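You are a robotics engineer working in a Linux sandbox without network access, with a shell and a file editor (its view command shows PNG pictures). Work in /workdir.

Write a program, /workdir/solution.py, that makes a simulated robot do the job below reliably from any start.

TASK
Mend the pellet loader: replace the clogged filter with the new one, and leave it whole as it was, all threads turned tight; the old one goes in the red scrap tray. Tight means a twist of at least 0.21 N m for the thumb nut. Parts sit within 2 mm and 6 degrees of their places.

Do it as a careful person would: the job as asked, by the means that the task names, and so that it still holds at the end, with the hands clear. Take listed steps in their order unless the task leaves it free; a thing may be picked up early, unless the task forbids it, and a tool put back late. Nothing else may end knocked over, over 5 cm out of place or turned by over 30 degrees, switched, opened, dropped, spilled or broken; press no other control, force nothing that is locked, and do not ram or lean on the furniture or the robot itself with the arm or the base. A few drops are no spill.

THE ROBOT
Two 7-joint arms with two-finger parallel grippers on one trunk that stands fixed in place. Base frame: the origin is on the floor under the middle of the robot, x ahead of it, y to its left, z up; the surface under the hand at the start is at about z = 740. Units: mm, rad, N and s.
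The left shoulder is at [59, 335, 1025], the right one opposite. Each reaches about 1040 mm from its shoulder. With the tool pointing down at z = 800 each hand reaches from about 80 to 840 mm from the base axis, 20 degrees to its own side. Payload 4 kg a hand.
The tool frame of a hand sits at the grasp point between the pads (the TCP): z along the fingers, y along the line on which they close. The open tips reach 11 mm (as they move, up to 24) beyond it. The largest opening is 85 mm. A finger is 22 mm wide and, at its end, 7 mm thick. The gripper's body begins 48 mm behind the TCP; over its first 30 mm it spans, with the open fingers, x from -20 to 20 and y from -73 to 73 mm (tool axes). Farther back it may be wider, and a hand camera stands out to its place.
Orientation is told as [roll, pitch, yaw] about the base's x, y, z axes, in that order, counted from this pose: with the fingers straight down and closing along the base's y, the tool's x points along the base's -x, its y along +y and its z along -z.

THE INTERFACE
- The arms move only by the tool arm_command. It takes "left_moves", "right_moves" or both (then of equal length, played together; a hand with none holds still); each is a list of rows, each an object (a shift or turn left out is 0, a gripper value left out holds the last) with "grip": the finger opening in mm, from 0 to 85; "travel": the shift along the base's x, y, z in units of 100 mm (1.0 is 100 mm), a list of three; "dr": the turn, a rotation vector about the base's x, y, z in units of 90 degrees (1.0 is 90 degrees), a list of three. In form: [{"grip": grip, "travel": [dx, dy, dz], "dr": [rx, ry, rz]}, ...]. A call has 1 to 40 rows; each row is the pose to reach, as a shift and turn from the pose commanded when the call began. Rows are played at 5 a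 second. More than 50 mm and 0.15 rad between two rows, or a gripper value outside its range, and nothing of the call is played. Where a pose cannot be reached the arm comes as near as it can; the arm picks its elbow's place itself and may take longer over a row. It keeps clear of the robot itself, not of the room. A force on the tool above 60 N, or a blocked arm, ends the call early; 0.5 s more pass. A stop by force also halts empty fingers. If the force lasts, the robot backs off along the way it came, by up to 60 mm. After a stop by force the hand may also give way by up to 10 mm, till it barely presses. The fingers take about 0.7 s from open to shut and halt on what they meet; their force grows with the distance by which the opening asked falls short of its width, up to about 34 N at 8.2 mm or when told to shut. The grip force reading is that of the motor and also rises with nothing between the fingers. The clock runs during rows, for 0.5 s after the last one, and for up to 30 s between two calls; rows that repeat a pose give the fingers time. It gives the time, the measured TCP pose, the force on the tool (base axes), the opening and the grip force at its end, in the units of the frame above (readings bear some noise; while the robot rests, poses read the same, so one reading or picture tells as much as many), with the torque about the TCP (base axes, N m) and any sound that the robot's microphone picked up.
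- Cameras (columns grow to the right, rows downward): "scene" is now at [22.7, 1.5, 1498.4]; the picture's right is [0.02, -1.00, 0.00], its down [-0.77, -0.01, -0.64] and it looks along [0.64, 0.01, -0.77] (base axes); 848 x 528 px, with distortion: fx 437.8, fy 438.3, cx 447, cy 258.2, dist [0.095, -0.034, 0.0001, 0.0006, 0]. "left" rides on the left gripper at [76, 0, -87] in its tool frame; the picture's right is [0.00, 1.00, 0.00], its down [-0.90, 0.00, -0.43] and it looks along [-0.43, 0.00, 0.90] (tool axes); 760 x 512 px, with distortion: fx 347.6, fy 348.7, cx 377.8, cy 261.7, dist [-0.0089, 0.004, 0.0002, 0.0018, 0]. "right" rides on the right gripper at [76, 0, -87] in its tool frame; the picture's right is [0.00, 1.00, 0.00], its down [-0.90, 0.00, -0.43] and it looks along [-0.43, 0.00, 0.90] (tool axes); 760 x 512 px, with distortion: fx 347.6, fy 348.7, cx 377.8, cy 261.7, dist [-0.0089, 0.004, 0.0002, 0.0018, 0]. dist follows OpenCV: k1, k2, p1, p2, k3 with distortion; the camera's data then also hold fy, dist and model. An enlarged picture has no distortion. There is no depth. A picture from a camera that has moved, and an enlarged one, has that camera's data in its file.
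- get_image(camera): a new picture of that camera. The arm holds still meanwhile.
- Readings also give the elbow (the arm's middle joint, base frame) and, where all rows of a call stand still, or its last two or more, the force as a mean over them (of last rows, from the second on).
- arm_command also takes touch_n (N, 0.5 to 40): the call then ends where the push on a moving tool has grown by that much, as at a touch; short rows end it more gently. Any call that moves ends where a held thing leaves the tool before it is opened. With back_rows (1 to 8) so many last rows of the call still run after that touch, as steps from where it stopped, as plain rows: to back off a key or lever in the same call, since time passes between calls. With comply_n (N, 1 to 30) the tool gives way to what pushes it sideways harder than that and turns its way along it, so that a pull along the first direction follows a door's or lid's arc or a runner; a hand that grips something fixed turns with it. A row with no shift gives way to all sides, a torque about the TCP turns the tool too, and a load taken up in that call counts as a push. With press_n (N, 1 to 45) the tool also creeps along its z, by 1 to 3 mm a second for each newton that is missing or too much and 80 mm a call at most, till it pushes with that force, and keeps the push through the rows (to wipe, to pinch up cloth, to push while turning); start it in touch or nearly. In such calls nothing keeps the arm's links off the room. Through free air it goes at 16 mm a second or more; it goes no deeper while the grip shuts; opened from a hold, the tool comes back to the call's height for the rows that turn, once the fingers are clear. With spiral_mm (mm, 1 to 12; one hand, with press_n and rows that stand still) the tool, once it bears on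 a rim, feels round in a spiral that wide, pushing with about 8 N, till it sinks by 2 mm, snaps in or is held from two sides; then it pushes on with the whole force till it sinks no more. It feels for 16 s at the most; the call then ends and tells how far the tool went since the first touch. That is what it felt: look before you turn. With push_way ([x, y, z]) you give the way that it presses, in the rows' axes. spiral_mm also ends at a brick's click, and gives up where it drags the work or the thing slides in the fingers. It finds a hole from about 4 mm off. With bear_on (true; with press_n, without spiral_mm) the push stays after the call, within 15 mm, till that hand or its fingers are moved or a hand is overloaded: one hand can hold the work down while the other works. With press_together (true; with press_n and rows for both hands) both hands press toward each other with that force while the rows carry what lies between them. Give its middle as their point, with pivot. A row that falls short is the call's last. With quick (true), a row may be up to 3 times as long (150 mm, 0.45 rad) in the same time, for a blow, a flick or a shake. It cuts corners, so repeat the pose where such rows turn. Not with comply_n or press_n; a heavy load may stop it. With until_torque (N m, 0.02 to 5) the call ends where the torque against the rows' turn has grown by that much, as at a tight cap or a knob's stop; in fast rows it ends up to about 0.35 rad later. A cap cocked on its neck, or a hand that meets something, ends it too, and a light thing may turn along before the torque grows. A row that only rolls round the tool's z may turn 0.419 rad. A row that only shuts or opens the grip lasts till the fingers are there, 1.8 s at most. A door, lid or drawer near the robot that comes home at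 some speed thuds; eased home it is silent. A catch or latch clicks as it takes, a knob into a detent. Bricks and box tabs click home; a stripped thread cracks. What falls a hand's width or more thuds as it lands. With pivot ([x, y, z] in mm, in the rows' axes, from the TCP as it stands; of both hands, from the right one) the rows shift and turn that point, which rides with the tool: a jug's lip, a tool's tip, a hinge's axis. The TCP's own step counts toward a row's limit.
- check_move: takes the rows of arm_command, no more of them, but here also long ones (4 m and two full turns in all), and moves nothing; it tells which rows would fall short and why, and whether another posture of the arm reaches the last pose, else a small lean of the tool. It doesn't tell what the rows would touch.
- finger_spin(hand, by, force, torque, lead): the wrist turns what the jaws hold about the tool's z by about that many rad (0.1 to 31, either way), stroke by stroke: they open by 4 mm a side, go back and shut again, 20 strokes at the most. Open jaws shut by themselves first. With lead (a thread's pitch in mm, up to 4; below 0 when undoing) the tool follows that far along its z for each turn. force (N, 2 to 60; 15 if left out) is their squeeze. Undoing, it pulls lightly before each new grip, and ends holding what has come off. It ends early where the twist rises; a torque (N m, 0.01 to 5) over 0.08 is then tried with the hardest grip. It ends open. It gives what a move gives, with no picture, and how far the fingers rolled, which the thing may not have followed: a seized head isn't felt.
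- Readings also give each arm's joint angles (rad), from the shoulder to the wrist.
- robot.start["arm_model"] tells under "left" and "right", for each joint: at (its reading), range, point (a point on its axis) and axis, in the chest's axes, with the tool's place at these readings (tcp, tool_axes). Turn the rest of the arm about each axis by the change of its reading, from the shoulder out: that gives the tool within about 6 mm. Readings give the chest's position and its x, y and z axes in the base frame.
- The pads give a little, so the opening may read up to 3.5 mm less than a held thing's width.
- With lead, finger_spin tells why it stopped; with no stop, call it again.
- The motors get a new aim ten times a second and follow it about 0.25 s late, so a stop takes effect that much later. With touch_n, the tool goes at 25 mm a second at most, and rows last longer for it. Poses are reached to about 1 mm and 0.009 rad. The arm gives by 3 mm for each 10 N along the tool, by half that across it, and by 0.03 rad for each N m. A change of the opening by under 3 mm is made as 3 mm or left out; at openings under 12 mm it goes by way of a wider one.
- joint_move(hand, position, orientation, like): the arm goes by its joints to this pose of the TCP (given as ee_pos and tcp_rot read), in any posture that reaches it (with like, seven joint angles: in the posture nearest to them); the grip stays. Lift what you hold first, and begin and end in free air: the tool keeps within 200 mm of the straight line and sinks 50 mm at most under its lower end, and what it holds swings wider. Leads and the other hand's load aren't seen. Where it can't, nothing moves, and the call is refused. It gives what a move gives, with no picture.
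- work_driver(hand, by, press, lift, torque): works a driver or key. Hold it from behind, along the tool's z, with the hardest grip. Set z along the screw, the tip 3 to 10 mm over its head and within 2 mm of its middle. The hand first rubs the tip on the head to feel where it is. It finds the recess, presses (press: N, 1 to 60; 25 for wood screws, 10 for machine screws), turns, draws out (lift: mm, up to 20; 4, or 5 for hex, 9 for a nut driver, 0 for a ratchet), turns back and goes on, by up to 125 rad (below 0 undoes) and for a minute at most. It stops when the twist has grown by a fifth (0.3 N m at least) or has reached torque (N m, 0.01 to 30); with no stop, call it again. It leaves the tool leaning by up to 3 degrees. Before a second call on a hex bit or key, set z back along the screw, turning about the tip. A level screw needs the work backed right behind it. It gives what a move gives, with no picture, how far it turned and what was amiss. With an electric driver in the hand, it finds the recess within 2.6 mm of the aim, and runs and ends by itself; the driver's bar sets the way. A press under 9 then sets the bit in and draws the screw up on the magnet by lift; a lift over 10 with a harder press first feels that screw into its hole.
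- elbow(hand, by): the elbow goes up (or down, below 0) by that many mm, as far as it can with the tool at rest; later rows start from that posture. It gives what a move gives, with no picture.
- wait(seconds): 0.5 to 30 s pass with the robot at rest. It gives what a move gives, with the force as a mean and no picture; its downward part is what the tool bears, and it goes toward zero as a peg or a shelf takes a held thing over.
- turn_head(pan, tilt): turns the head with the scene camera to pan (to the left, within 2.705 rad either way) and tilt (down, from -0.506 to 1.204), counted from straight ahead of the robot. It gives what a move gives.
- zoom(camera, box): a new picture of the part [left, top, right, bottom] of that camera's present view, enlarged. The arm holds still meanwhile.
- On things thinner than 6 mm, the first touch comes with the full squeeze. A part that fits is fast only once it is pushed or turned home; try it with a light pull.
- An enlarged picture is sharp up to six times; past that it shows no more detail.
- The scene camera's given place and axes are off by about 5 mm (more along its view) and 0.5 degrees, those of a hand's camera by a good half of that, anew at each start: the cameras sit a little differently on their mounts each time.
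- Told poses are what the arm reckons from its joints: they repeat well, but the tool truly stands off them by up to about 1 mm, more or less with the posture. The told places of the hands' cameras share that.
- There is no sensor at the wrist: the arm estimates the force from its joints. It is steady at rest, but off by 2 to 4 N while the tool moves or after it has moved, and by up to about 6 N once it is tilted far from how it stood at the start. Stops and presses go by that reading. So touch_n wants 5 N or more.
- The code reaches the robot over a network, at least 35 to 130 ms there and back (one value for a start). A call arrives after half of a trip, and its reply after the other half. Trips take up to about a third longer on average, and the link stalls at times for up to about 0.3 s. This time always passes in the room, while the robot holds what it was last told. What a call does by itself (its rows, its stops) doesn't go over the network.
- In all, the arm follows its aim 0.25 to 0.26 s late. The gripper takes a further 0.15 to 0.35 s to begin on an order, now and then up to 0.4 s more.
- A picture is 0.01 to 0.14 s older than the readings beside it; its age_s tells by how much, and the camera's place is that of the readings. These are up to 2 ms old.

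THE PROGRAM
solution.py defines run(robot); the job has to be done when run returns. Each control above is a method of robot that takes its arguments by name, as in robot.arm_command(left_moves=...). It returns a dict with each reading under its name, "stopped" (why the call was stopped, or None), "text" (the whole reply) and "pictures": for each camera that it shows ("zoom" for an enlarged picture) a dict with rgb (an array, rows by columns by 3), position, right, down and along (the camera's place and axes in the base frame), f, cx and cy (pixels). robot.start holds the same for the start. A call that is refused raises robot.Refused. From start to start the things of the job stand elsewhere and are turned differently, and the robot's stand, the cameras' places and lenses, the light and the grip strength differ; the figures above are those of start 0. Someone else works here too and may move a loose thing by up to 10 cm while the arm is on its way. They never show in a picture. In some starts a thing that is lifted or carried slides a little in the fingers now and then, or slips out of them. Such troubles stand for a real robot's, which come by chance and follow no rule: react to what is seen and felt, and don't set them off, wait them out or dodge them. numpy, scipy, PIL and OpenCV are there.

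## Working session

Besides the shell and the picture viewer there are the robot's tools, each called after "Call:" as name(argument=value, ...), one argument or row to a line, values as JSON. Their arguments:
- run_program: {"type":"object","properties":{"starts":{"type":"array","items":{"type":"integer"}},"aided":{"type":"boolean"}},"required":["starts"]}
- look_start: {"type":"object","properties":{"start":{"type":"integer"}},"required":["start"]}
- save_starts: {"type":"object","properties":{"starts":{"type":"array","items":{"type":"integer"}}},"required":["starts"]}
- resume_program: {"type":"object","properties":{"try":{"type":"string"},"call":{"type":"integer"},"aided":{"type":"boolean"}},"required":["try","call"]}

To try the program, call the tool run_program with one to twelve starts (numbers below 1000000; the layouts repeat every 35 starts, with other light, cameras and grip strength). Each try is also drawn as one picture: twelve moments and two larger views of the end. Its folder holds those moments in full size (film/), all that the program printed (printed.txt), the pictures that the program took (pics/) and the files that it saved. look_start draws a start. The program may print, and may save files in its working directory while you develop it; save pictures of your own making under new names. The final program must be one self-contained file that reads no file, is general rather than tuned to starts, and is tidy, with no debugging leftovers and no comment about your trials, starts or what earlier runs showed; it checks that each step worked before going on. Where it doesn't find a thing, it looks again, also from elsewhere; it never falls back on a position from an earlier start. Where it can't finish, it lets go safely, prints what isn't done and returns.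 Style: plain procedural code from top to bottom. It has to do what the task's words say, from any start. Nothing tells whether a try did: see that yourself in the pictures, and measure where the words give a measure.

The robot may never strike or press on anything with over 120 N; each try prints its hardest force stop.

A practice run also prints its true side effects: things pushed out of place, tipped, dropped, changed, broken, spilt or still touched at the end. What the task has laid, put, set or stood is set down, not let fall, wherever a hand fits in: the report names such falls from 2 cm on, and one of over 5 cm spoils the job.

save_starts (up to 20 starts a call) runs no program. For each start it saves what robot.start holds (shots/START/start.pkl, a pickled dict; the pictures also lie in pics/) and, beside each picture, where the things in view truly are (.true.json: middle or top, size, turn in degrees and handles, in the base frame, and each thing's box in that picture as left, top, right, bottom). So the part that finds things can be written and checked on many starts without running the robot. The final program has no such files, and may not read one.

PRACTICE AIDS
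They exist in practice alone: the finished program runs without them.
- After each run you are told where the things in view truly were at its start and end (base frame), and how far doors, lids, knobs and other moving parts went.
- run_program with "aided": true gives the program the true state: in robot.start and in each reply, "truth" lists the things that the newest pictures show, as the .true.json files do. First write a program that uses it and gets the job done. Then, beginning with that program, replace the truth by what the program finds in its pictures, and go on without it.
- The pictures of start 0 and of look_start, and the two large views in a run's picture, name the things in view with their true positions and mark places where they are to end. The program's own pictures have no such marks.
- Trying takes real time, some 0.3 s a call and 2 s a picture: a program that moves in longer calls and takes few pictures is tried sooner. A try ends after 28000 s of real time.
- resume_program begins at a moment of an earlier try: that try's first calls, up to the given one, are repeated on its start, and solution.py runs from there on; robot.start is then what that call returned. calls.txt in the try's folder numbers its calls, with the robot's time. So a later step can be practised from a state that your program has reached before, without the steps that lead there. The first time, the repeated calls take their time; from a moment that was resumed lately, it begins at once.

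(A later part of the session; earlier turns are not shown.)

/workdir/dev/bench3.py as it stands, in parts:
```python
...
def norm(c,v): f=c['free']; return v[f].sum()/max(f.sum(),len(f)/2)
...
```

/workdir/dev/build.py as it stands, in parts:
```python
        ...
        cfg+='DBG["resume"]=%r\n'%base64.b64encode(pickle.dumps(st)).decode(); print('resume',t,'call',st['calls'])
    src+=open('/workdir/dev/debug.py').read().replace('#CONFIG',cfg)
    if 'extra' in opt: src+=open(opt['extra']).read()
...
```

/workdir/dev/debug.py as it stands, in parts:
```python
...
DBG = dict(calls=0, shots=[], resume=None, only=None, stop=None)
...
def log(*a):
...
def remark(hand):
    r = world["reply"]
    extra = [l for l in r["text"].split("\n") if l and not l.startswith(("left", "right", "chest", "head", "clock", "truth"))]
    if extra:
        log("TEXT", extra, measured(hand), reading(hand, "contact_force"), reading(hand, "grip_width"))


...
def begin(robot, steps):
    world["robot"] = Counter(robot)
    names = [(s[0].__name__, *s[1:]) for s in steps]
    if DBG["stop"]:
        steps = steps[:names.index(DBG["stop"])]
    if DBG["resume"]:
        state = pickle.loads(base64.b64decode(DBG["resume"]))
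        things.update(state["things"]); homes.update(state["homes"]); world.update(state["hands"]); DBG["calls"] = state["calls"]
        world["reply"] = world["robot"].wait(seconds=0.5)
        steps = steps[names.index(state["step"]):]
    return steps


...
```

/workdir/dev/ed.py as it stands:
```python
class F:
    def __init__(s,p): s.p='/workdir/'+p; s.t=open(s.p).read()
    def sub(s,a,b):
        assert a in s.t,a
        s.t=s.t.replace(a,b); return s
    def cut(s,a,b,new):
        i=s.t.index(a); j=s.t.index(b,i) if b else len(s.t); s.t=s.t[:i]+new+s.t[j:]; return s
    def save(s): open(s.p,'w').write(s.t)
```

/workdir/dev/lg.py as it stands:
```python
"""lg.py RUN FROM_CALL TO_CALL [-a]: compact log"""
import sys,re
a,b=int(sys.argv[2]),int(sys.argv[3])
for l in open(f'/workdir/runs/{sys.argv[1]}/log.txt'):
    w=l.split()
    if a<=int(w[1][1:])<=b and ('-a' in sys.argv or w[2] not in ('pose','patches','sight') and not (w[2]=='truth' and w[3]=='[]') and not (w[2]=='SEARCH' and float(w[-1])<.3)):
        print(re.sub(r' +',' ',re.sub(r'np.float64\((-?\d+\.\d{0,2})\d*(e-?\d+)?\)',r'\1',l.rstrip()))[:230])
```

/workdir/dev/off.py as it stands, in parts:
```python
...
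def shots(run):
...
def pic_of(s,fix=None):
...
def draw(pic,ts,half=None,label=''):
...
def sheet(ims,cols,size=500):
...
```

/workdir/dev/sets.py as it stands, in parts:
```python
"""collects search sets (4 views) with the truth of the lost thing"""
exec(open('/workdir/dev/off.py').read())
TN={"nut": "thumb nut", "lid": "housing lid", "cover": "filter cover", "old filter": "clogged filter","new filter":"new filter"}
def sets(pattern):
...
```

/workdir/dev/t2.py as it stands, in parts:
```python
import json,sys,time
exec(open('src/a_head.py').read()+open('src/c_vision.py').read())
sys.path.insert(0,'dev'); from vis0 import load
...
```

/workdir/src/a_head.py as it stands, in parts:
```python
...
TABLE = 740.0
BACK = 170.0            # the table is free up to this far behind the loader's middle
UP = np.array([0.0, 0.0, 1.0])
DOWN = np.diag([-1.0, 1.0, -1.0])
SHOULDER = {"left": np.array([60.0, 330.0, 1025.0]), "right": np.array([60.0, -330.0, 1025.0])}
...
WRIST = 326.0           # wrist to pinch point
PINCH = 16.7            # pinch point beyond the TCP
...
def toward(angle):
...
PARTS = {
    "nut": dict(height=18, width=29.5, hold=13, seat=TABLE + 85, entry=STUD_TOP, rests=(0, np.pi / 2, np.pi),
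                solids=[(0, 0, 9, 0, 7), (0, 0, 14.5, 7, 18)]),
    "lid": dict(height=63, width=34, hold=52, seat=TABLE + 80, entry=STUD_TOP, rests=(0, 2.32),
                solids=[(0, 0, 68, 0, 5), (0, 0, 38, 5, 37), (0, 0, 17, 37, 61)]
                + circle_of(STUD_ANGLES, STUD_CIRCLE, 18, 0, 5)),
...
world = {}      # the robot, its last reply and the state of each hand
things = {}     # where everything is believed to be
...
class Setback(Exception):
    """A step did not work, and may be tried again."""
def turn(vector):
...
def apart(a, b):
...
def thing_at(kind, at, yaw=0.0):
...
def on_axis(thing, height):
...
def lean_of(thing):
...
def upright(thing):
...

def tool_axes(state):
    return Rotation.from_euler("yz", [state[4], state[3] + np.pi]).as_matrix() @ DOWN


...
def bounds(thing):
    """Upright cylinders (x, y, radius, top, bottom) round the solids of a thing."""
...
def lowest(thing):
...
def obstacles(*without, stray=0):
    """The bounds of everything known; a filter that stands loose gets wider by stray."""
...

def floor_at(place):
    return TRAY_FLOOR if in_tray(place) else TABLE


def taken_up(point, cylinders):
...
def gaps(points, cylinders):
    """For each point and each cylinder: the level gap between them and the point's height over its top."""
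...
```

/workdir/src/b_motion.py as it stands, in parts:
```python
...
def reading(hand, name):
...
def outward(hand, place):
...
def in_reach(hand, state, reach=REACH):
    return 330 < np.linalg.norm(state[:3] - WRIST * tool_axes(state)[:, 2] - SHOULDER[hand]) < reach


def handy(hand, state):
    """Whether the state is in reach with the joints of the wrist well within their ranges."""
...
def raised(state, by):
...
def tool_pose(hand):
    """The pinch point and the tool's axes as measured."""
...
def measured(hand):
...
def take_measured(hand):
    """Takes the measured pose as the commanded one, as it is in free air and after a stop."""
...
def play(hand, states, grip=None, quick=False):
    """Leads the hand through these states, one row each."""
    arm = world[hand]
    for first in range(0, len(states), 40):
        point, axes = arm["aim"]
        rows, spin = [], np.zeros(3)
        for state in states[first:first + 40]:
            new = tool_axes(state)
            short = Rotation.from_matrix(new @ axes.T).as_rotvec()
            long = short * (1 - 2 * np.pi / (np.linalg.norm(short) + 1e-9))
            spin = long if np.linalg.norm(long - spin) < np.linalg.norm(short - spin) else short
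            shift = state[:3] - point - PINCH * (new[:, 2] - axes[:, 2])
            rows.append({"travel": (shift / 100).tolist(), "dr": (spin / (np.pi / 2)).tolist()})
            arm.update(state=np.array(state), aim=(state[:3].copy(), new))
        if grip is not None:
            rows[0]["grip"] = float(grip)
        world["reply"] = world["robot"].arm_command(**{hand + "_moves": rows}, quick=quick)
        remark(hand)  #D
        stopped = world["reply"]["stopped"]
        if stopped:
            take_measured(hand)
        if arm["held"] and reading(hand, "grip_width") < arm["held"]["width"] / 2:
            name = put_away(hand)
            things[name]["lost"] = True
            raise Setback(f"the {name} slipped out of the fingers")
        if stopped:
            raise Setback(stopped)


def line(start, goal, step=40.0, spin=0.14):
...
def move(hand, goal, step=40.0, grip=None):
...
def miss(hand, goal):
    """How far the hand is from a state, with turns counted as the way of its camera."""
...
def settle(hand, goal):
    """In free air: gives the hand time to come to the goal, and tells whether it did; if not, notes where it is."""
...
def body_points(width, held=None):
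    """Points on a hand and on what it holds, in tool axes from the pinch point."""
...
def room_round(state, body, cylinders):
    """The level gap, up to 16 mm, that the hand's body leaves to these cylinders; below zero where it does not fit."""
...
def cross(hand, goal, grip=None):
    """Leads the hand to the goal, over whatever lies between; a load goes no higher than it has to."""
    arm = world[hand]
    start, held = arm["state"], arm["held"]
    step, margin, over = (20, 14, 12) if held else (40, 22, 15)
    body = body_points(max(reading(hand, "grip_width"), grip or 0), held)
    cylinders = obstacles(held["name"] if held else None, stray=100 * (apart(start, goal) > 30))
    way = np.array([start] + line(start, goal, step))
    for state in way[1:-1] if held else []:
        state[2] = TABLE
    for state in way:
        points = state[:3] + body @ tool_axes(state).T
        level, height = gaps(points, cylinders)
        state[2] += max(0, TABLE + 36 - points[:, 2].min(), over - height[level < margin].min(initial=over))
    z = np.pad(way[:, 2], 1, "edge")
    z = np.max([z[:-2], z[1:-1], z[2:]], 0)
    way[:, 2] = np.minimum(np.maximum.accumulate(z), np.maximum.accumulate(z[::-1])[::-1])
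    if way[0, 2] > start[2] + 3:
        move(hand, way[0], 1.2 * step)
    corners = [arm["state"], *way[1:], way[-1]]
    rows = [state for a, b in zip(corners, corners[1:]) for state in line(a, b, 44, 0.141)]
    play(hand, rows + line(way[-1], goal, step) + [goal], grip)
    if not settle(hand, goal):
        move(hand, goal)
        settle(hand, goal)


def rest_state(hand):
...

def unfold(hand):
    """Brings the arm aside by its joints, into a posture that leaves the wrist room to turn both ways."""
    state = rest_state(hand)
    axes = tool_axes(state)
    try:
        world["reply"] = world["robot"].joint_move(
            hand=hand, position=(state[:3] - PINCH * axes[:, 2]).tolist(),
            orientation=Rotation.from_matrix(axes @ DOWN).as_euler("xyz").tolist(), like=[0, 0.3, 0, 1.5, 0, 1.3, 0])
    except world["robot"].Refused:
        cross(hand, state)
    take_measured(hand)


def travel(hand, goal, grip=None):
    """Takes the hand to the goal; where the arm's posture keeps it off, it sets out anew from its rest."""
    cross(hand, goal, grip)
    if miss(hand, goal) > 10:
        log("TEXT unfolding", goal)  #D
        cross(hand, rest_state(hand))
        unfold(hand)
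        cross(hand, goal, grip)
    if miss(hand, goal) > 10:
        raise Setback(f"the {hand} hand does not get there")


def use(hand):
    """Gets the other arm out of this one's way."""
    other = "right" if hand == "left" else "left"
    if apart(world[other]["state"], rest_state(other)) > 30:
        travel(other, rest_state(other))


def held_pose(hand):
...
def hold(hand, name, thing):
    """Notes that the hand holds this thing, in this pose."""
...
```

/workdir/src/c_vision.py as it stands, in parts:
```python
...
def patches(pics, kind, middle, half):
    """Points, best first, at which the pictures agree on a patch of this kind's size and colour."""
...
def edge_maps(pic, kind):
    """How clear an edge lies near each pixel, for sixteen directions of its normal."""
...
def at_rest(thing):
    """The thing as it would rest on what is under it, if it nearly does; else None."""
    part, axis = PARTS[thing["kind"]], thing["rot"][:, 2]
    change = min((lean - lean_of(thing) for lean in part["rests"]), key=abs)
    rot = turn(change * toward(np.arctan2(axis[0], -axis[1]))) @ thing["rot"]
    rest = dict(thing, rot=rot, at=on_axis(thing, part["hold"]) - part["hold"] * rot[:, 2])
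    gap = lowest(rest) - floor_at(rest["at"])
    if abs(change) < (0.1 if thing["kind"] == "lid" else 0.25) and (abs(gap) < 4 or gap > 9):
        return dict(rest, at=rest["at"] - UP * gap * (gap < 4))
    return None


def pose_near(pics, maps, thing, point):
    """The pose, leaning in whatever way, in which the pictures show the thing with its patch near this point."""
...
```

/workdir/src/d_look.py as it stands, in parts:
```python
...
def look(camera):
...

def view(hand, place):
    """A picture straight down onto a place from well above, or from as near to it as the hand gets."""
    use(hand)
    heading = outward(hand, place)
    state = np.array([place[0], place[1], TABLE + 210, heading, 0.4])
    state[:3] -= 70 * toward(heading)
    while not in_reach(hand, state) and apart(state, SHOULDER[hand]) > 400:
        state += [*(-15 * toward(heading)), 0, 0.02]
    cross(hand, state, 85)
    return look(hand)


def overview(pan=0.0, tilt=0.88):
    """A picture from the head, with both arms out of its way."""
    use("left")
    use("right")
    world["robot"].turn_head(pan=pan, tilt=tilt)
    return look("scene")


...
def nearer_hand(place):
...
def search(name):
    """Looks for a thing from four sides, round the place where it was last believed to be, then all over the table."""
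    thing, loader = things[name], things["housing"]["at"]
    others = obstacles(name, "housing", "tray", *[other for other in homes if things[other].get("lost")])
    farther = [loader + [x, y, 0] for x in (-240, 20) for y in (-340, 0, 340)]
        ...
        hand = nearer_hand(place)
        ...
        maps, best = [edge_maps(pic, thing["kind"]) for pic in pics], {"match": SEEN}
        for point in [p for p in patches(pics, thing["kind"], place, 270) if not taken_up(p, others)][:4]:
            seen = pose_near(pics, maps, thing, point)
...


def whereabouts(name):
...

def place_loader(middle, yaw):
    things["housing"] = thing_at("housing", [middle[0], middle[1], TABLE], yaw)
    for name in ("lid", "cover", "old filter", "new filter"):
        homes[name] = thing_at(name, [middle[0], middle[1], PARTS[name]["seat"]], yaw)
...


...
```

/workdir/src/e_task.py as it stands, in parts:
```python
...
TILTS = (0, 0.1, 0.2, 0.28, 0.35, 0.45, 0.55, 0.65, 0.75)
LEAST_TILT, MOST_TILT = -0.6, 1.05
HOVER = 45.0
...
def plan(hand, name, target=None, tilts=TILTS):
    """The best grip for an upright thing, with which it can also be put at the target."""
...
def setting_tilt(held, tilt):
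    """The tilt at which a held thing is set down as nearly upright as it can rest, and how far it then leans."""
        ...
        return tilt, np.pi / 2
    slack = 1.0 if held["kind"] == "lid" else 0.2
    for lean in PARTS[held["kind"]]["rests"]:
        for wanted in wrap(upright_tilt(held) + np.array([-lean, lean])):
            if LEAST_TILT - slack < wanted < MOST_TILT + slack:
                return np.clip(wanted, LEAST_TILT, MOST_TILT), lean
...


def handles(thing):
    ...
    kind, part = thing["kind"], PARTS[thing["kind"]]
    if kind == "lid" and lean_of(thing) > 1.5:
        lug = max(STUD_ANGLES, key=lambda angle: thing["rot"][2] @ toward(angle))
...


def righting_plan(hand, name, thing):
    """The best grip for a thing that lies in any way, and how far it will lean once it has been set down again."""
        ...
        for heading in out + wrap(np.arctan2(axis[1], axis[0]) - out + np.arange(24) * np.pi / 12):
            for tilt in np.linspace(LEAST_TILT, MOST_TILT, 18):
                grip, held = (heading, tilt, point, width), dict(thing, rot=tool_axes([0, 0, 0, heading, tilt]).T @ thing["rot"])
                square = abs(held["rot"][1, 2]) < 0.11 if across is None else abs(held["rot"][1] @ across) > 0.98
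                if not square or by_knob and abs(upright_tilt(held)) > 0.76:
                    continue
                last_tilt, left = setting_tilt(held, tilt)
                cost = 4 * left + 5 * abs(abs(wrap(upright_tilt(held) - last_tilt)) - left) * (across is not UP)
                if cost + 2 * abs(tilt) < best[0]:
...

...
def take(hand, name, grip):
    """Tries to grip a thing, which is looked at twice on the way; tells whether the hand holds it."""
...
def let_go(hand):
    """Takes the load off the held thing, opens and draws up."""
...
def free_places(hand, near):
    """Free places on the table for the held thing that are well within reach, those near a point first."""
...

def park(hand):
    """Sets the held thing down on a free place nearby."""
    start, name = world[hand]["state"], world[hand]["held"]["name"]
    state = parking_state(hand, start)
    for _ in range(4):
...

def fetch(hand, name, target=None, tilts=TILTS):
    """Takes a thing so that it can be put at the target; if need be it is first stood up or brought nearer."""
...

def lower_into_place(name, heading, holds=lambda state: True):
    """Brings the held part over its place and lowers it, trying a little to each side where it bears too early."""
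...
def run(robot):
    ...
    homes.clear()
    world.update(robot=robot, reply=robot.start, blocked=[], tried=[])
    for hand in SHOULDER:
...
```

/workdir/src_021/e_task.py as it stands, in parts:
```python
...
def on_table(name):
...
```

```bash
cd /workdir; cp -r src src_026; cat > /tmp/e1.py <<'E'
import sys; sys.path.insert(0,'/workdir/dev')
from ed import F
f=F('src/a_head.py')
f.sub('''BACK = 170.0            # the table is free up to this far behind the loader's middle
''','''FRONT, BACK = 425.0, 170.0      # the table is free this far before and behind the loader's middle
SIDE = 500.0                    # a wrist this far to its left is still clear of the wall
''')
f.sub('rests=(0, np.pi / 2, np.pi),','rests=(0, 0.85, np.pi / 2, np.pi),')
f.sub('''def tool_axes(state):''','''def overturned(thing):
    return thing["kind"] == "lid" and lean_of(thing) > 1.5


def leant(thing, lean, pivot):
    """The thing tipped about a point till its axis leans by this much."""
    tip = turn((lean - lean_of(thing)) * toward(np.arctan2(thing["rot"][0, 2], -thing["rot"][1, 2])))
    return dict(thing, at=pivot + tip @ (thing["at"] - pivot), rot=tip @ thing["rot"])


def tool_axes(state):''')
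f.sub('''def floor_at(place):''','''def on_table(place):
    return -FRONT < place[0] - things["housing"]["at"][0] < BACK + 60 and apart(place, (0, 0)) > 270


def floor_at(place):''')
f.save()

f=F('src/b_motion.py')
f.sub('''    return 330 < np.linalg.norm(state[:3] - WRIST * tool_axes(state)[:, 2] - SHOULDER[hand]) < reach
''','''    wrist = state[:3] - WRIST * tool_axes(state)[:, 2]
    return 330 < np.linalg.norm(wrist - SHOULDER[hand]) < reach and max(wrist[1], state[1] - 80) < world["side"]
''')
f.sub('''    """Leads the hand through these states, one row each."""
    arm = world[hand]
    for first in range(0, len(states), 40):
        point, axes = arm["aim"]
        rows, spin = [], np.zeros(3)
        for state in states[first:first + 40]:
            new = tool_axes(state)
''','''    """Leads the hand through these states, one row each; a hand that leans to one side is first set level."""
    arm = world[hand]
    roll = Rotation.from_matrix(arm["aim"][1] @ tool_axes(arm["state"]).T).as_rotvec()
    levelling = int(np.linalg.norm(roll) / 0.04)
    states = [arm["state"]] * levelling + states
    for first in range(0, len(states), 40):
        point, axes = arm["aim"]
        rows, spin = [], np.zeros(3)
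        for index, state in enumerate(states[first:first + 40], first + 1):
            new = turn(roll * max(0, 1 - index / (levelling + 1))) @ tool_axes(state)
''')
f.sub('''    if not settle(hand, goal):
        move(hand, goal)''','''    if not settle(hand, goal) and miss(hand, goal) < 30:
        move(hand, goal)''')
f.cut('def unfold(hand):','def use(hand):','''def unfold(hand):
    """Draws the hand up and brings the arm aside by its joints, into a posture that leaves the wrist room to turn."""
    state, now = rest_state(hand), world[hand]["state"]
    if now[2] < state[2] - 30:
        move(hand, raised(now, state[2] - now[2]))
    axes = tool_axes(state)
    try:
        world["reply"] = world["robot"].joint_move(
            hand=hand, position=(state[:3] - PINCH * axes[:, 2]).tolist(),
            orientation=Rotation.from_matrix(axes @ DOWN).as_euler("xyz").tolist(), like=[0, 0.3, 0, 1.5, 0, 1.3, 0])
    except world["robot"].Refused:
        take_measured(hand)
        cross(hand, state)
    take_measured(hand)


def travel(hand, goal, grip=None):
    """Takes the hand to the goal; where the arm's posture keeps it off, it sets out anew from its rest."""
    for _ in range(2):
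        cross(hand, goal, grip)
        if miss(hand, goal) < 10:
            return
        log("TEXT unfolding", goal, measured(hand), reading(hand, "joint angles"))  #D
        unfold(hand)
    raise Setback(f"the {hand} hand does not get there")


''')
f.save()

f=F('src/c_vision.py')
f.cut('    part, axis = PARTS[thing["kind"]], thing["rot"][:, 2]\n','        return dict(rest, at=rest','''    part = PARTS[thing["kind"]]
    lean = min(part["rests"], key=lambda lean: abs(lean - lean_of(thing)))
    rest = leant(thing, lean, on_axis(thing, part["hold"]))
    gap = lowest(rest) - floor_at(rest["at"])
    if abs(lean - lean_of(thing)) < (0.1 if thing["kind"] == "lid" else 0.25) and (abs(gap) < 4 or gap > 9):
''')
f.save()

f=F('src/d_look.py')
f.cut('def view(hand, place):','def overview(','''def view(hand, place):
    """A picture of a place from well above, or from as near to it as the hand gets."""
    use(hand)
    heading, distance = outward(hand, place), apart(place, SHOULDER[hand])
    tilt = np.clip((distance - 330) / 500, 0, 0.4)
    state = np.array([*SHOULDER[hand][:2], TABLE + 210, heading, tilt])
    state[:3] += max(distance + 74 - 360 * tilt, 330) * toward(heading)
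    while not in_reach(hand, state) and apart(state, SHOULDER[hand]) > 400:
        state += [*(-15 * toward(heading)), 0, 0.02]
    cross(hand, state, 85)
    pic = look(hand)
    if miss(hand, state) > 10:
        log("TEXT unfolding after view", state, measured(hand), reading(hand, "joint angles"))  #D
        unfold(hand)
    return pic


''')
f.sub('''place, 270) if not taken_up(p, others)][:4]:''','''place, 270) if on_table(p) and not taken_up(p, others)][:4]:''')
f.sub('''def place_loader(middle, yaw):
''','''def place_loader(middle, yaw):
    world["side"] = middle[1] + SIDE
''')
f.save()

f=F('src/e_task.py')
f.sub('LEAST_TILT, MOST_TILT = -0.6, 1.05','LEAST_TILT, MOST_TILT = -0.55, 0.8')
f.sub('''    slack = 1.0 if held["kind"] == "lid" else 0.2
''','')
f.sub('if LEAST_TILT - slack < wanted < MOST_TILT + slack:','if LEAST_TILT - 0.33 < wanted < MOST_TILT + 0.33:')
f.sub('''    if kind == "lid" and lean_of(thing) > 1.5:''','''    if overturned(thing):''')
f.sub('np.linspace(LEAST_TILT, MOST_TILT, 18)','np.linspace(LEAST_TILT, MOST_TILT, 16)')
f.sub('@ across) > 0.98','@ across) > 0.96')
f.sub('''                last_tilt, left = setting_tilt(held, tilt)
''','''                last_tilt, left = (0, 0) if overturned(thing) else setting_tilt(held, tilt)
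''')
f.sub('* (across is not UP)','* (across is None)')
f.sub('''def park(hand):
    """Sets the held thing down on a free place nearby."""
    start, name = world[hand]["state"], world[hand]["held"]["name"]
''','''def turn_over(hand):
    """Stands the lid, which hangs from one lug, on its rim at a free place and leads it over onto its underside."""
    hold(hand, "lid", leant(held_pose(hand), 1.8, tool_pose(hand)[0]))
    body, cylinders, side = body_points(44), obstacles("lid"), -np.sign(world[hand]["held"]["rot"][0, 2])
    for place in free_places(hand, world[hand]["state"]):
        for heading in outward(hand, place) + np.array([0, 0.5, -0.5, 1, -1, 1.5, -1.5, 2, -2]):
            way = side * toward(heading)
            arc = [np.array([*(place - 68 * way + 147 * (np.sin(angle) * way + np.cos(angle) * UP)), heading, 0])
                   for angle in np.linspace(-0.25, 1.5, 20)]
            if all(handy(hand, state) and room_round(state, body, cylinders) > 10 for state in [raised(arc[0], HOVER), *arc]):
                travel(hand, raised(arc[0], HOVER))
                look(hand)  #D
                play(hand, line(world[hand]["state"], arc[0], 10) + arc)
                log("turned over", place, way, measured(hand) - arc[-1], reading(hand, "contact_force"))  #D
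                hold(hand, "lid", thing_at("lid", place, np.arctan2(way[1], way[0])))
                return let_go(hand)
    raise Setback("there is no room to turn the lid over")


def park(hand):
    """Sets the held thing down on a free place nearby."""
    if overturned(held_pose(hand)):
        return turn_over(hand)
    start, name = world[hand]["state"], world[hand]["held"]["name"]
''')
f.cut('def fetch(hand','def lower_into_place(','''def drag(hand, name):
    """Draws a thing that the fingers cannot get round into the open, with their shut tips pressed on its top."""
    thing, body, cylinders, best = things[name], body_points(0), obstacles(name), (np.inf, None, None)
    top = np.r_[on_axis(thing, PARTS[thing["kind"]]["height"] / 2)[:2], bounds(thing)[:, 3].max()]
    for heading in outward(hand, top) + np.arange(-1.75, 1.8, 0.25):
        for tilt in np.linspace(0, MOST_TILT, 5):
            start = np.array([*top, heading, tilt])
            start[:3] -= tool_axes(start) @ [-11 * np.sign(tilt), 0, 7.5]
            for way in 50 * toward(np.arange(12) * np.pi / 6):
                states = [start, *line(start, start + [*way, 0, 0], 25)]
                if all(in_reach(hand, raised(state, 20)) and room_round(state, body, cylinders) > 1 for state in states):
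                    cost = 10 * tilt + 0.1 * apart(top + way, SHOULDER[hand]) - min(gaps((top + way)[None], cylinders)[0].min(), 70)
                    best = min(best, (cost, start, states[-1]), key=lambda option: option[0])
    _, start, end = best
    log("DRAG", name, best)  #D
    things[name] = dict(thing, lost=True)
    if start is None:
        raise Setback(f"there is no way to get the fingers to the {name}")
    use(hand)
    travel(hand, raised(start, HOVER), 0)
    move(hand, raised(start, -5), 10)
    move(hand, raised(end, -5), 6)
    move(hand, raised(end, HOVER), 25)


def fetch(hand, name, target=None, tilts=TILTS):
    """Takes a thing so that it can be put at the target; if need be it is first stood up or brought nearer."""
    for _ in range(10):
        thing = whereabouts(name)
        grip = plan(hand, name, target, tilts) if upright(thing) else None
        if grip:
            if take(hand, name, grip):
                return
            continue
        helper, grip = "left", righting_plan("left", name, thing)[0]
        if grip is None:
            helper, grip = "right", righting_plan("right", name, thing)[0]
        log("RIGHTING", name, helper, grip)  #D
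        if grip is None:
            drag(nearer_hand(thing["at"]), name)
        elif take(helper, name, grip):
            park(helper)
            things[name]["lost"] = True
    raise Setback(f"the {name} could not be gripped")


''')
f.sub('blocked=[], tried=[])','blocked=[], tried=[], side=np.inf)')
f.save()

f=F('dev/debug.py')
f.sub('''    r = world["reply"]
''','''    r = world["reply"]
    if r["left_elbow"][1] > DBG.get("elbow", 520) + 20:
        DBG["elbow"] = r["left_elbow"][1]; log("TEXT elbow", r["left_elbow"], measured("left"))
''')
f.sub('''world.update(state["hands"]);''','''world.update(state["hands"]); world["side"] = things["housing"]["at"][1] + SIDE;''')
f.save()
E
python3 /tmp/e1.py && python3 dev/build.py && python3 dev/lint.py | head; cat > dev/t23.py <<'E'
exec(open('/workdir/dev/sets.py').read())
S=shots('026_start50'); s=[s for s in S if s['n']>437][0]; pic_of(s); world.update(tried=[],blocked=[],side=600)
L=things['housing']['at']
def use(h): pass
def travel(h,g,grip=None): raise KeyError(g)
for pose in ('up','side'):
  for r in (84,100):
    row=''
    for a in range(0,360,15):
        t=thing_at('nut',L+r*toward(np.radians(a)),0)
        if pose=='side': t=dict(t,rot=turn(toward(np.radians(a))*np.pi/2)); t['at']=t['at']+[0,0,14.5]-9*t['rot'][:,2]
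        things['nut 1']=t
        if pose=='up' and plan('left','nut 1',None,(0.35,)): c='P'
        elif righting_plan('left','nut 1',t)[0]: c='L'
        elif righting_plan('right','nut 1',t)[0]: c='R'
        else:
            t0=time.time()
            try: drag('left','nut 1')
            except KeyError as e: c='d%.1f'%e.args[0][4]
            except Setback: c='--'
        row+=' %d:%s'%(a,c)
    print(pose,r,row,flush=True)
print(time.time()-t0)
E
python3 dev/t23.py
```

```text
1672 lines
unused local circle_of distance
unused local circle_of size
unused local rim z
unused local rim face
unused local rim crease
unused local outline side
unused local fit_edges scene
unused local fit_edges local
unused local genexpr .0
unused local lambda change
up 84  0:-- 15:-- 30:-- 45:-- 60:L 75:P 90:-- 105:-- 120:L 135:-- 150:-- 165:P 180:P 195:P 210:-- 225:-- 240:L 255:-- 270:-- 285:-- 300:-- 315:-- 330:-- 345:--
up 100  0:-- 15:-- 30:d0.6 45:P 60:P 75:P 90:P 105:P 120:P 135:P 150:P 165:P 180:P 195:P 210:P 225:P 240:P 255:R 270:d0.8 285:-- 300:L 315:-- 330:-- 345:--
side 84  0:-- 15:-- 30:-- 45:-- 60:L 75:L 90:-- 105:-- 120:-- 135:-- 150:-- 165:L 180:L 195:L 210:-- 225:-- 240:-- 255:-- 270:-- 285:-- 300:-- 315:-- 330:-- 345:--
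side 100  0:-- 15:-- 30:d0.2 45:L 60:L 75:L 90:L 105:-- 120:L 135:-- 150:L 165:L 180:L 195:L 210:L 225:-- 240:L 255:-- 270:d0.0 285:-- 300:-- 315:-- 330:-- 345:--
1.7103991508483887
```

```bash
cd /workdir; python3 - <<'E'
import sys; sys.path.insert(0,'/workdir/dev')
from ed import F
f=F('src/e_task.py')
f.sub('''            start = np.array([*top, heading, tilt])
            start[:3] -= tool_axes(start) @ [-11 * np.sign(tilt), 0, 7.5]
''','''            start = np.array([*(top + 11 * np.sin(tilt) * UP), heading, tilt])
            start[:3] -= 7.5 * tool_axes(start)[:, 2]
''')
f.sub('''outward(hand, top) + np.arange(-1.75, 1.8, 0.25):
        for tilt in np.linspace(0, MOST_TILT, 5):''','''outward(hand, top) + np.arange(-2, 2.1, 0.25):
        for tilt in np.linspace(0, MOST_TILT, 5):''')
f.save()
E
python3 dev/t23.py; grep -h LANDED runs/02[046]*/log.txt | wc -l; grep -B1 -h "LANDED" runs/02[046]*/log.txt | grep DROP | wc -l
```

```text
up 84  0:-- 15:-- 30:-- 45:d0.8 60:L 75:P 90:d0.6 105:-- 120:L 135:-- 150:d0.4 165:P 180:P 195:P 210:d0.6 225:-- 240:L 255:-- 270:-- 285:-- 300:-- 315:-- 330:-- 345:--
up 100  0:-- 15:d0.8 30:d0.4 45:P 60:P 75:P 90:P 105:P 120:P 135:P 150:P 165:P 180:P 195:P 210:P 225:P 240:P 255:R 270:d0.8 285:-- 300:L 315:-- 330:-- 345:--
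side 84  0:-- 15:-- 30:-- 45:d0.8 60:L 75:L 90:d0.6 105:-- 120:-- 135:-- 150:d0.4 165:L 180:L 195:L 210:d0.6 225:-- 240:-- 255:-- 270:-- 285:-- 300:-- 315:-- 330:-- 345:--
side 100  0:-- 15:d0.8 30:d0.4 45:L 60:L 75:L 90:L 105:d0.2 120:L 135:d0.2 150:L 165:L 180:L 195:L 210:L 225:d0.2 240:L 255:-- 270:d0.0 285:-- 300:-- 315:-- 330:-- 345:--
1.8885796070098877
101
0
```

```bash
cd /workdir; for r in 024_start47 026_start51 026_start55 026_start56 026_start48; do echo == $r; grep -E "STEP.*lid|LANDED lid" runs/$r/log.txt | cut -c1-150 | head -5; done; python3 dev/build.py "resume=026_start51:remove,lid:1" "stop=remove,cover"
```

```text
== 024_start47
 243.7 #139 STEP remove ('lid',) 0
 257.5 #151 LANDED lid ([469.0, 189.0, 769.0], [666.0, 871.0], 'tilt', 133, 'moved', 191)
 257.5 #151 STEP remove ('lid',) 1
 386.3 #207 STEP remove ('lid',) 2
 556.9 #286 STEP remove ('lid',) 3
== 026_start51
 305.8 #165 STEP remove ('lid',) 0
 320.4 #177 LANDED lid ([492.0, -17.0, 781.0], [693.0, 869.0], 'tilt', 133, 'moved', 113)
 320.4 #177 STEP remove ('lid',) 1
 367.6 #196 LANDED lid ([513.0, 250.0, 781.0], [699.0, 864.0], 'tilt', 133, 'moved', 43)
 367.6 #196 STEP remove ('lid',) 2
== 026_start55
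 342.3 #194 STEP remove ('lid',) 0
 357.6 #206 LANDED lid ([409.0, 81.0, 768.0], [664.0, 872.0], 'tilt', 133, 'moved', 193)
 357.6 #206 STEP remove ('lid',) 1
 488.7 #247 LANDED lid ([283.0, 359.0, 766.0], [657.0, 874.0], 'tilt', 133, 'moved', 103)
 488.7 #247 STEP remove ('lid',) 2
== 026_start56
 229.4 #129 STEP remove ('lid',) 0
 349.5 #209 STEP install ('lid',) 0
 365.2 #220 LANDED lid ([724.0, 427.0, 768.0], [664.0, 872.0], 'tilt', 133, 'moved', 159)
 365.2 #220 STEP install ('lid',) 1
 405.4 #239 LANDED lid ([664.0, 430.0, 767.0], [660.0, 874.0], 'tilt', 133, 'moved', 41)
== 026_start48
 299.6 #164 STEP remove ('lid',) 0
 510.3 #290 STEP install ('lid',) 0
 524.9 #301 LANDED lid ([415.0, 85.0, 767.0], [659.0, 874.0], 'tilt', 133, 'moved', 211)
 524.9 #301 STEP install ('lid',) 1
 607.4 #331 LANDED lid ([402.0, 56.0, 857.0], [737.0, 977.0], 'tilt', 109, 'moved', 129)
resume 026_start51 call 177
1674 lines
```

Call:
resume_program(
  try="026_start51",
  call=177,
  aided=true,
)

```text
start 51: the program ran to its end; ended at 667 s after 97 calls; force stops 3, the hardest at 75 N; side effects: none; picture: runs/027_start51/film.png
truly, at the start (base frame, mm): new filter middle [514.0, 40.0, 776.0], turned 3.0 degrees; housing lid middle [673.0, 0.0, 851.0], turned -90.0 degrees; thumb nut middle [740.0, 0.0, 834.0], turned -90.0 degrees; thumb nut middle [620.0, 70.0, 834.0], turned -90.0 degrees; thumb nut middle [620.0, -69.0, 834.0], turned -90.0 degrees; red scrap tray top [559.0, -279.0, 744.0], turned 24.0 degrees; scrap tray middle [559.0, -279.0, 757.0], turned 24.0 degrees
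truly, at the end (base frame, mm): new filter middle [355.0, 87.0, 776.0], turned -34.0 degrees; filter cover middle [660.0, 0.0, 833.0], turned -90.0 degrees; housing lid middle [642.0, 271.0, 771.0], turned -98.0 degrees; thumb nut middle [711.0, 149.0, 749.0], turned -50.0 degrees; thumb nut middle [665.0, 141.0, 749.0], turned -32.0 degrees; thumb nut middle [500.0, -135.0, 749.0], turned -142.0 degrees; clogged filter middle [660.0, 0.0, 790.0], turned -90.0 degrees; red scrap tray top [559.0, -279.0, 744.0], turned 24.0 degrees; scrap tray middle [559.0, -279.0, 757.0], turned 24.0 degrees
remove lid: stopped in row 21 (left hand): the force on the tool passed its limit at 70 N (the readings are from after the stop); the commanded pose is now the measured one
remove lid: stopped in row 22 (left hand): the force on the tool passed its limit at 75 N (the readings are from after the stop); the commanded pose is now the measured one
remove lid: stopped in row 23 (left hand): the force on the tool passed its limit at 60 N (the readings are from after the stop); the commanded pose is now the measured one
remove lid: the lid is nowhere to be seen
remove lid: debug abort
remove lid: debug abort
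Not done (giving up): remove lid
```

```bash
cd /workdir; python3 dev/lg.py 027_start51 170 300 | cut -c1-260 | head -70
```

```text
 321.7 #178 STEP remove ('lid',) 0
 329.9 #186 SEARCH lid [515.34 -29.66 808. ] [500.43 -17.42 772.54] 132.926 0.607
 329.9 #186 RIGHTING lid left (-0.21, -0.01, array([83. , 0. , 2.5]), 24)
 342.7 #188 NOTICE nut 3 [ 531.92 -109.89 740. ] [ 500.02 -134.76 740. ] 0.671
 342.7 #188 seen lid [524.19 -16.65 793.99] 3.007 0.602
 345.8 #190 between lid [0.06 0.08 0. ] [ 0.61 -0.06 -0.29 -0. 0. ] -0.747 0.572
 353.3 #194 truth [('housing lid', [307.0, 136.0, 852.0], 760.0, -49.0, 122)] hand [294.17 132.88 927.5 0.59 -0. ]
 358.1 #195 TEXT ['stops so far: 1, the hardest at 70 N', 'stopped in row 21 (left hand): the force on the tool passed its limit at 70 N (the readings are from after the stop); the commanded pose is now the measured one'] [429.3 2
 358.1 #195 STEP remove ('lid',) 1
 359.8 #196 TEXT ['stops so far: 1, the hardest at 70 N'] [428.58 214.59 950.2 0.58 0.02] [ 1. 0.2 -5.2] 24.0
 362.4 #197 TEXT ['stops so far: 1, the hardest at 70 N'] [329.52 249.72 926.4 -0.28 -0. ] [ 0.6 -1.4 -4.8] 24.0
 362.4 #198 truth [('housing lid', [333.0, 249.0, 859.0], 772.0, -106.0, 112)] hand [329.52 249.72 926.4 -0.28 -0. ]
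 367.3 #199 TEXT ['stops so far: 2, the hardest at 75 N', 'stopped in row 22 (left hand): the force on the tool passed its limit at 75 N (the readings are from after the stop); the commanded pose is now the measured one'] [492.07 
 367.3 #199 STEP remove ('lid',) 2
 369.2 #200 TEXT ['stops so far: 2, the hardest at 75 N'] [491.26 202.46 970. -0.29 0.02] [-0.2 -0.1 -4.5] 23.6
 372.4 #201 TEXT ['stops so far: 2, the hardest at 75 N'] [347.37 271.04 928. -0.2 -0.01] [ 1. 0. -4.8] 23.6
 372.4 #202 truth [('housing lid', [370.0, 266.0, 869.0], 785.0, -102.0, 127)] hand [347.37 271.04 928. -0.2 -0.01]
 377.6 #203 TEXT ['stops so far: 3, the hardest at 75 N', 'stopped in row 23 (left hand): the force on the tool passed its limit at 60 N (the readings are from after the stop); the commanded pose is now the measured one'] [519.94 
 377.6 #203 STEP remove ('lid',) 3
 379.5 #204 TEXT ['stops so far: 3, the hardest at 75 N'] [519.24 237.93 950.81 -0.2 0.03] [-0.2 0.1 -5.9] 23.2
 382.7 #205 TEXT ['stops so far: 3, the hardest at 75 N'] [386.21 299.72 926.5 -0.09 -0.01] [ 1.3 -0.4 -5.2] 23.2
 388.4 #207 TEXT ['stops so far: 3, the hardest at 75 N'] [570.16 283.63 753.5 -0.09 0.02] [-2.8 -0.4 3. ] 23.2
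 388.4 #207 turned over [490.55 290.9 740. ] [ 1. -0.09 -0. ] [ 1.3 -0.17 3.1 -0. 0.02] [-2.8 -0.4 3. ]
 389.2 #208 TEXT ['stops so far: 3, the hardest at 75 N'] [570.05 283.45 754. -0.09 0.01] [0.5 0.3 0.2] 23.2
 391.4 #209 TEXT ['stops so far: 3, the hardest at 75 N'] [568.1 283.9 755. -0.09 0. ] [-0.3 0.4 -2.2] 42.8
 392.4 #210 TEXT ['stops so far: 3, the hardest at 75 N'] [568.4 284.1 797.6 -0.09 0. ] [ 1.2 0.8 -1.1] 42.8
 393.2 #211 TEXT ['stops so far: 3, the hardest at 75 N'] [568.7 283.2 811.6 -0.09 0. ] [ 0.4 -0.1 -0.8] 42.8
 395.0 #212 TEXT ['stops so far: 3, the hardest at 75 N'] [490.3 291.5 838.1 -0.09 0. ] [ 0.8 -1.3 -1.2] 54.0
 397.2 #214 TEXT ['stops so far: 3, the hardest at 75 N'] [489.83 291.1 865.6 -0.09 0. ] [ 0.7 -0.4 -1.4] 54.0
 399.2 #215 TEXT ['stops so far: 3, the hardest at 75 N'] [444.5 295.1 949.6 -0.09 0. ] [ 1.1 -0.4 -2.1] 84.8
 401.1 #217 TEXT ['stops so far: 3, the hardest at 75 N'] [491.21 389.61 949.7 0.14 0.22] [-0.1 0.2 -2.9] 84.8
 403.1 #219 TEXT ['stops so far: 3, the hardest at 75 N'] [509.94 288.63 949.36 -0.09 0.34] [ 0.4 2.7 -3.6] 84.8
 405.0 #221 TEXT ['stops so far: 3, the hardest at 75 N'] [473.15 193.95 949.72 -0.32 0.23] [ 0.4 1.9 -0.5] 84.8
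 430.7 #223 TEXT ['stops so far: 3, the hardest at 75 N'] [389.4 340.15 949.9 0.03 0. ] [ 1.5 -0.1 0. ] 84.8
 432.8 #225 TEXT ['stops so far: 3, the hardest at 75 N'] [457.67 453.26 949.66 0.3 0.08] [-0.1 0.1 -1.7] 84.8
 434.7 #227 TEXT ['stops so far: 3, the hardest at 75 N'] [491.87 342.84 949.32 0.03 0.2 ] [ 0.6 1.1 -1.4] 84.8
 436.8 #229 TEXT ['stops so far: 3, the hardest at 75 N'] [463.71 230.95 950.16 -0.24 0.09] [ 0.6 1. -1.1] 84.8
 468.7 #231 TEXT ['stops so far: 3, the hardest at 75 N'] [511.15 337.91 950.25 0.01 0.34] [ 1.1 0.4 -1.5] 84.8
 470.8 #233 TEXT ['stops so far: 3, the hardest at 75 N'] [609.54 428.55 949.69 0.18 0.4 ] [-1.3 0.8 -2.1] 84.8
 472.8 #235 TEXT ['stops so far: 3, the hardest at 75 N'] [680.67 340.45 949.71 0.02 0.4 ] [ 0.2 2.2 -2.5] 84.8
 474.7 #237 TEXT ['stops so far: 3, the hardest at 75 N'] [612.37 250.95 949.69 -0.14 0.4 ] [ 0. 1.9 -2.7] 84.8
 474.7 #238 SEARCH lid [635.55 250.9 800. ] [658.04 257.27 801.42] 132.926 0.308
 507.5 #239 TEXT ['stops so far: 3, the hardest at 75 N'] [366.08 50.61 949.55 -0.74 0.07] [ 0.7 0.6 -1.4] 84.8
 509.4 #241 TEXT ['stops so far: 3, the hardest at 75 N'] [447.3 98.92 949.92 -0.54 0.33] [-0.8 0.8 -1. ] 84.8
 511.4 #243 TEXT ['stops so far: 3, the hardest at 75 N'] [420.05 1.2 949.81 -0.74 0.4 ] [ 0. 1. -2.3] 84.8
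 513.3 #245 TEXT ['stops so far: 3, the hardest at 75 N'] [325.11 -34.72 949.52 -0.94 0.33] [ 0.2 0.9 -1.1] 84.8
 545.8 #247 TEXT ['stops so far: 3, the hardest at 75 N'] [512.91 90.15 949.61 -0.49 0.4 ] [ 0.3 2.2 -1.8] 84.8
 547.9 #249 TEXT ['stops so far: 3, the hardest at 75 N'] [661.51 112.85 949.71 -0.35 0.4 ] [-1.1 1.2 -1.2] 84.8
 549.8 #251 TEXT ['stops so far: 3, the hardest at 75 N'] [680.26 0.53 949.49 -0.49 0.4 ] [-0.3 1.4 -1. ] 84.8
 549.8 #252 truth [('filter cover', [660.0, 0.0, 833.0], 818.0, -90.0, 0), ('clogged filter', [660.0, 0.0, 790.0], 754.0, -90.0, 0)] hand [680.26 0.53 949.49 -0.49 0.4 ]
 551.7 #253 TEXT ['stops so far: 3, the hardest at 75 N'] [576.85 -46.14 949.62 -0.63 0.4 ] [-0.9 2.6 -1.1] 84.8
 584.4 #255 TEXT ['stops so far: 3, the hardest at 75 N'] [ 330.22 -171.47 949.81 -1.07 0.4 ] [ 0.7 1. -0.8] 84.8
 586.5 #257 TEXT ['stops so far: 3, the hardest at 75 N'] [ 467.96 -234.91 949.72 -0.95 0.4 ] [-0.6 2.2 -0.3] 84.8
 588.5 #259 TEXT ['stops so far: 3, the hardest at 75 N'] [ 419.96 -339.2 949.11 -1.07 0.4 ] [-0.7 1.1 -1.8] 84.8
 590.4 #261 TEXT ['stops so far: 3, the hardest at 75 N'] [ 307.65 -320.86 949.62 -1.2 0.4 ] [ 0. 0. -1.4] 84.8
 625.6 #263 TEXT ['stops so far: 3, the hardest at 75 N'] [400.13 445.43 999.6 0. -0. ] [-0.1 -0.5 -0.9] 84.8
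 627.9 #264 TEXT ['stops so far: 3, the hardest at 75 N'] [ 511.47 -336.34 950.36 -0.01 0.34] [ 1.5 0.6 -0.1] 85.2
 630.0 #266 TEXT ['stops so far: 3, the hardest at 75 N'] [ 612.38 -248.95 950.14 0.15 0.4 ] [ 0.6 -0.5 -1.7] 85.2
 631.9 #268 TEXT ['stops so far: 3, the hardest at 75 N'] [ 680.22 -339.11 950.32 -0.01 0.4 ] [0.6 0.7 0.2] 85.2
 633.9 #270 TEXT ['stops so far: 3, the hardest at 75 N'] [ 610.04 -427.08 949.64 -0.17 0.4 ] [ 2.5 -0.9 -0.1] 85.2
 633.9 #271 STEP remove ('lid',) 4
 633.9 #271 STEP remove ('lid',) 5
 633.9 #271 STEP empty_hands () 0
 633.9 #271 STEP use ('left',) 0
 664.7 #272 TEXT ['stops so far: 3, the hardest at 75 N'] [ 609.84 -426.58 958.44 -0.17 0.4 ] [ 2. -0.4 -1.4] 85.2
 667.1 #273 TEXT ['stops so far: 3, the hardest at 75 N'] [ 399.68 -445.4 999.7 -0. -0. ] [ 2.5 0.2 -1.4] 85.2
 667.1 #273 STEP use ('right',) 0
 667.1 #274 END
```

View /workdir/runs/027_start51/film.png

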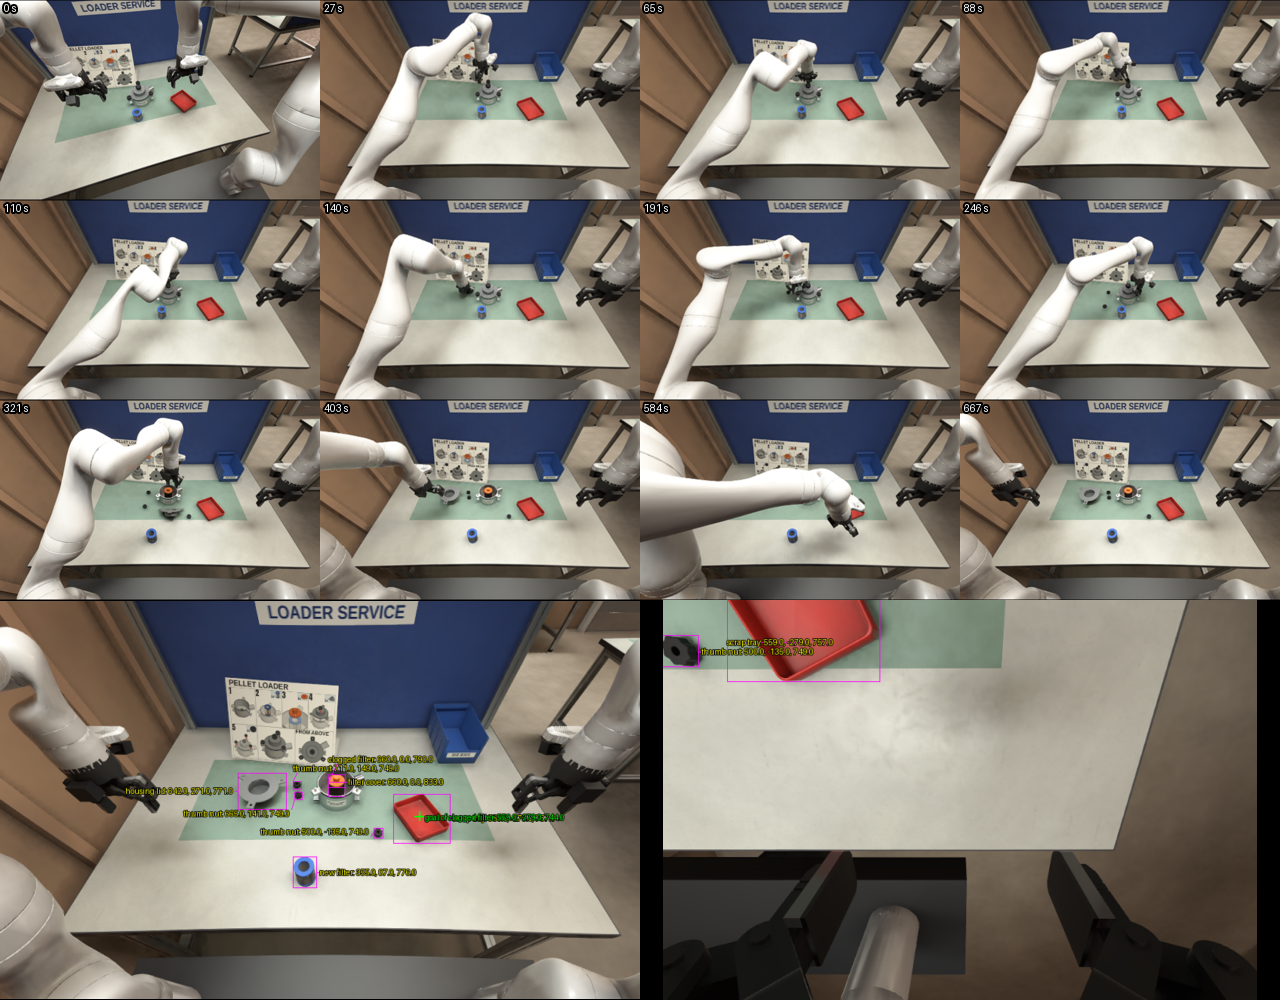

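```bash
cd /workdir; python3 - <<'E'
import sys; sys.path.insert(0,'/workdir/dev')
from ed import F
f=F('src/a_head.py')
f.sub('rests=(0, 2.32),','rests=(0, 2.32, np.pi),')
f.cut('def leant(','def tool_axes(','''def turned(thing, vector, pivot):
    return dict(thing, at=pivot + turn(vector) @ (thing["at"] - pivot), rot=turn(vector) @ thing["rot"])


''')
f.save()
f=F('src/c_vision.py')
f.cut('    part = PARTS[thing["kind"]]\n    lean = min(','        return dict(rest, at=rest','''    part, axis = PARTS[thing["kind"]], thing["rot"][:, 2]
    change = min((lean - lean_of(thing) for lean in part["rests"]), key=abs)
    rest = turned(thing, change * toward(np.arctan2(axis[0], -axis[1])), on_axis(thing, part["hold"]))
    gap = lowest(rest) - floor_at(rest["at"])
    if abs(change) < (0.1 if thing["kind"] == "lid" else 0.25) and (abs(gap) < 4 or gap > 9):
''')
f.save()
f=F('src/e_task.py')
f.cut('def turn_over(hand):','def park(hand):','''def turn_over(hand):
    """Swings the lid, which hangs from one lug, on edge, stands it on a free place and leads it over onto its underside."""
    pose, start = held_pose(hand), world[hand]["state"]
    side = np.sign((on_axis(pose, -83) - start[:3]) @ toward(start[3]))
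    tilt, way = np.clip(start[4] - 0.65 * side, LEAST_TILT, MOST_TILT), side * toward(start[3])
    flat = thing_at("lid", start[:3] - 83 * way, np.arctan2(way[1], way[0]))
    hold(hand, "lid", turned(flat, 1.9 * np.cross(way, UP), start[:3]))
    body, cylinders = body_points(44), obstacles("lid")
    for place in free_places(hand, start):
        for heading in outward(hand, place) + np.array([0, 0.5, -0.5, 1, -1, 1.5, -1.5, 2, -2]):
            way = side * toward(heading)
            arc = [np.array([*(place - 68 * way + 147 * (np.sin(angle) * way + np.cos(angle) * UP)), heading, tilt])
                   for angle in np.linspace(-0.3, 1.46, 20)]
            if all(handy(hand, state) and room_round(state, body, cylinders) > 10 for state in [raised(arc[0], HOVER), *arc]):
                travel(hand, raised(arc[0], HOVER))
                look(hand)  #D
                play(hand, line(world[hand]["state"], arc[0], 10) + arc)
                log("turned over", place, way, measured(hand) - arc[-1], reading(hand, "contact_force"))  #D
                hold(hand, "lid", thing_at("lid", place, np.arctan2(way[1], way[0])))
                return let_go(hand)
    raise Setback("there is no room to turn the lid over")


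''')
f.save()
f=F('dev/debug.py')
f.sub('"clock", "truth"))]','"clock", "truth", "stops so far"))]')
f.save()
E
python3 dev/build.py "resume=026_start51:remove,lid:1" "stop=remove,cover"; cat > dev/t24.py <<'E'
exec(open('/workdir/dev/sets.py').read())
ims=[]
for q in sets('027_start51'):
    if q['n'] not in (222,238,186): continue
    P=[pic_of(s) for s in q['G']]; t=np.array(q['true']['centre']); world.update(tried=[],blocked=[],side=500)
    C=patches(P,'lid',q['mid'],270); others=obstacles('lid','housing','tray'); C=[p for p in C if on_table(p) and not taken_up(p,others)]
    maps=[edge_maps(p,'lid') for p in P]
    for k,c in enumerate(C[:5]):
        if apart(c,t)<70:
            t0=time.time(); s=pose_near(P,maps,things['lid'],c); print(q['n'],k,c,t,q['true']['tilt'],on_axis(s,31),np.degrees(lean_of(s)),s['match'],time.time()-t0,righting_plan('left','lid',s))
            ims.append(draw(P[1],[s],250))
sheet(ims,3,400)
E
python3 dev/t24.py
```

```text
resume 026_start51 call 177
1676 lines
186 0 [516.36 -30.89 808.  ] [492. -17. 781.] 133 [500.89 -17.4  772.88] 132.926208470351 0.5933073630077935 10.859487295150757 ((np.float64(-0.21488257087569074), np.float64(-0.010000000000000009), array([83. ,  0. ,  2.5]), 24), 0)
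222 2 [668.7  249.82 800.  ] [642. 271. 771.] 180 [654.74 269.39 770.  ] 180.0 0.574283980103252 7.856986999511719 ((np.float64(0.012247031909809136), np.float64(-0.010000000000000009), array([-41.5 ,  71.88,   2.5 ]), 24), 0)
238 3 [636.43 255.46 808.  ] [642. 271. 771.] 180 [654.23 269.16 770.  ] 179.99999914622634 0.707476272093769 10.247869968414307 ((np.float64(0.8247850479475701), np.float64(-0.010000000000000009), array([-41.5 , -71.88,   2.5 ]), 24), 0)
```

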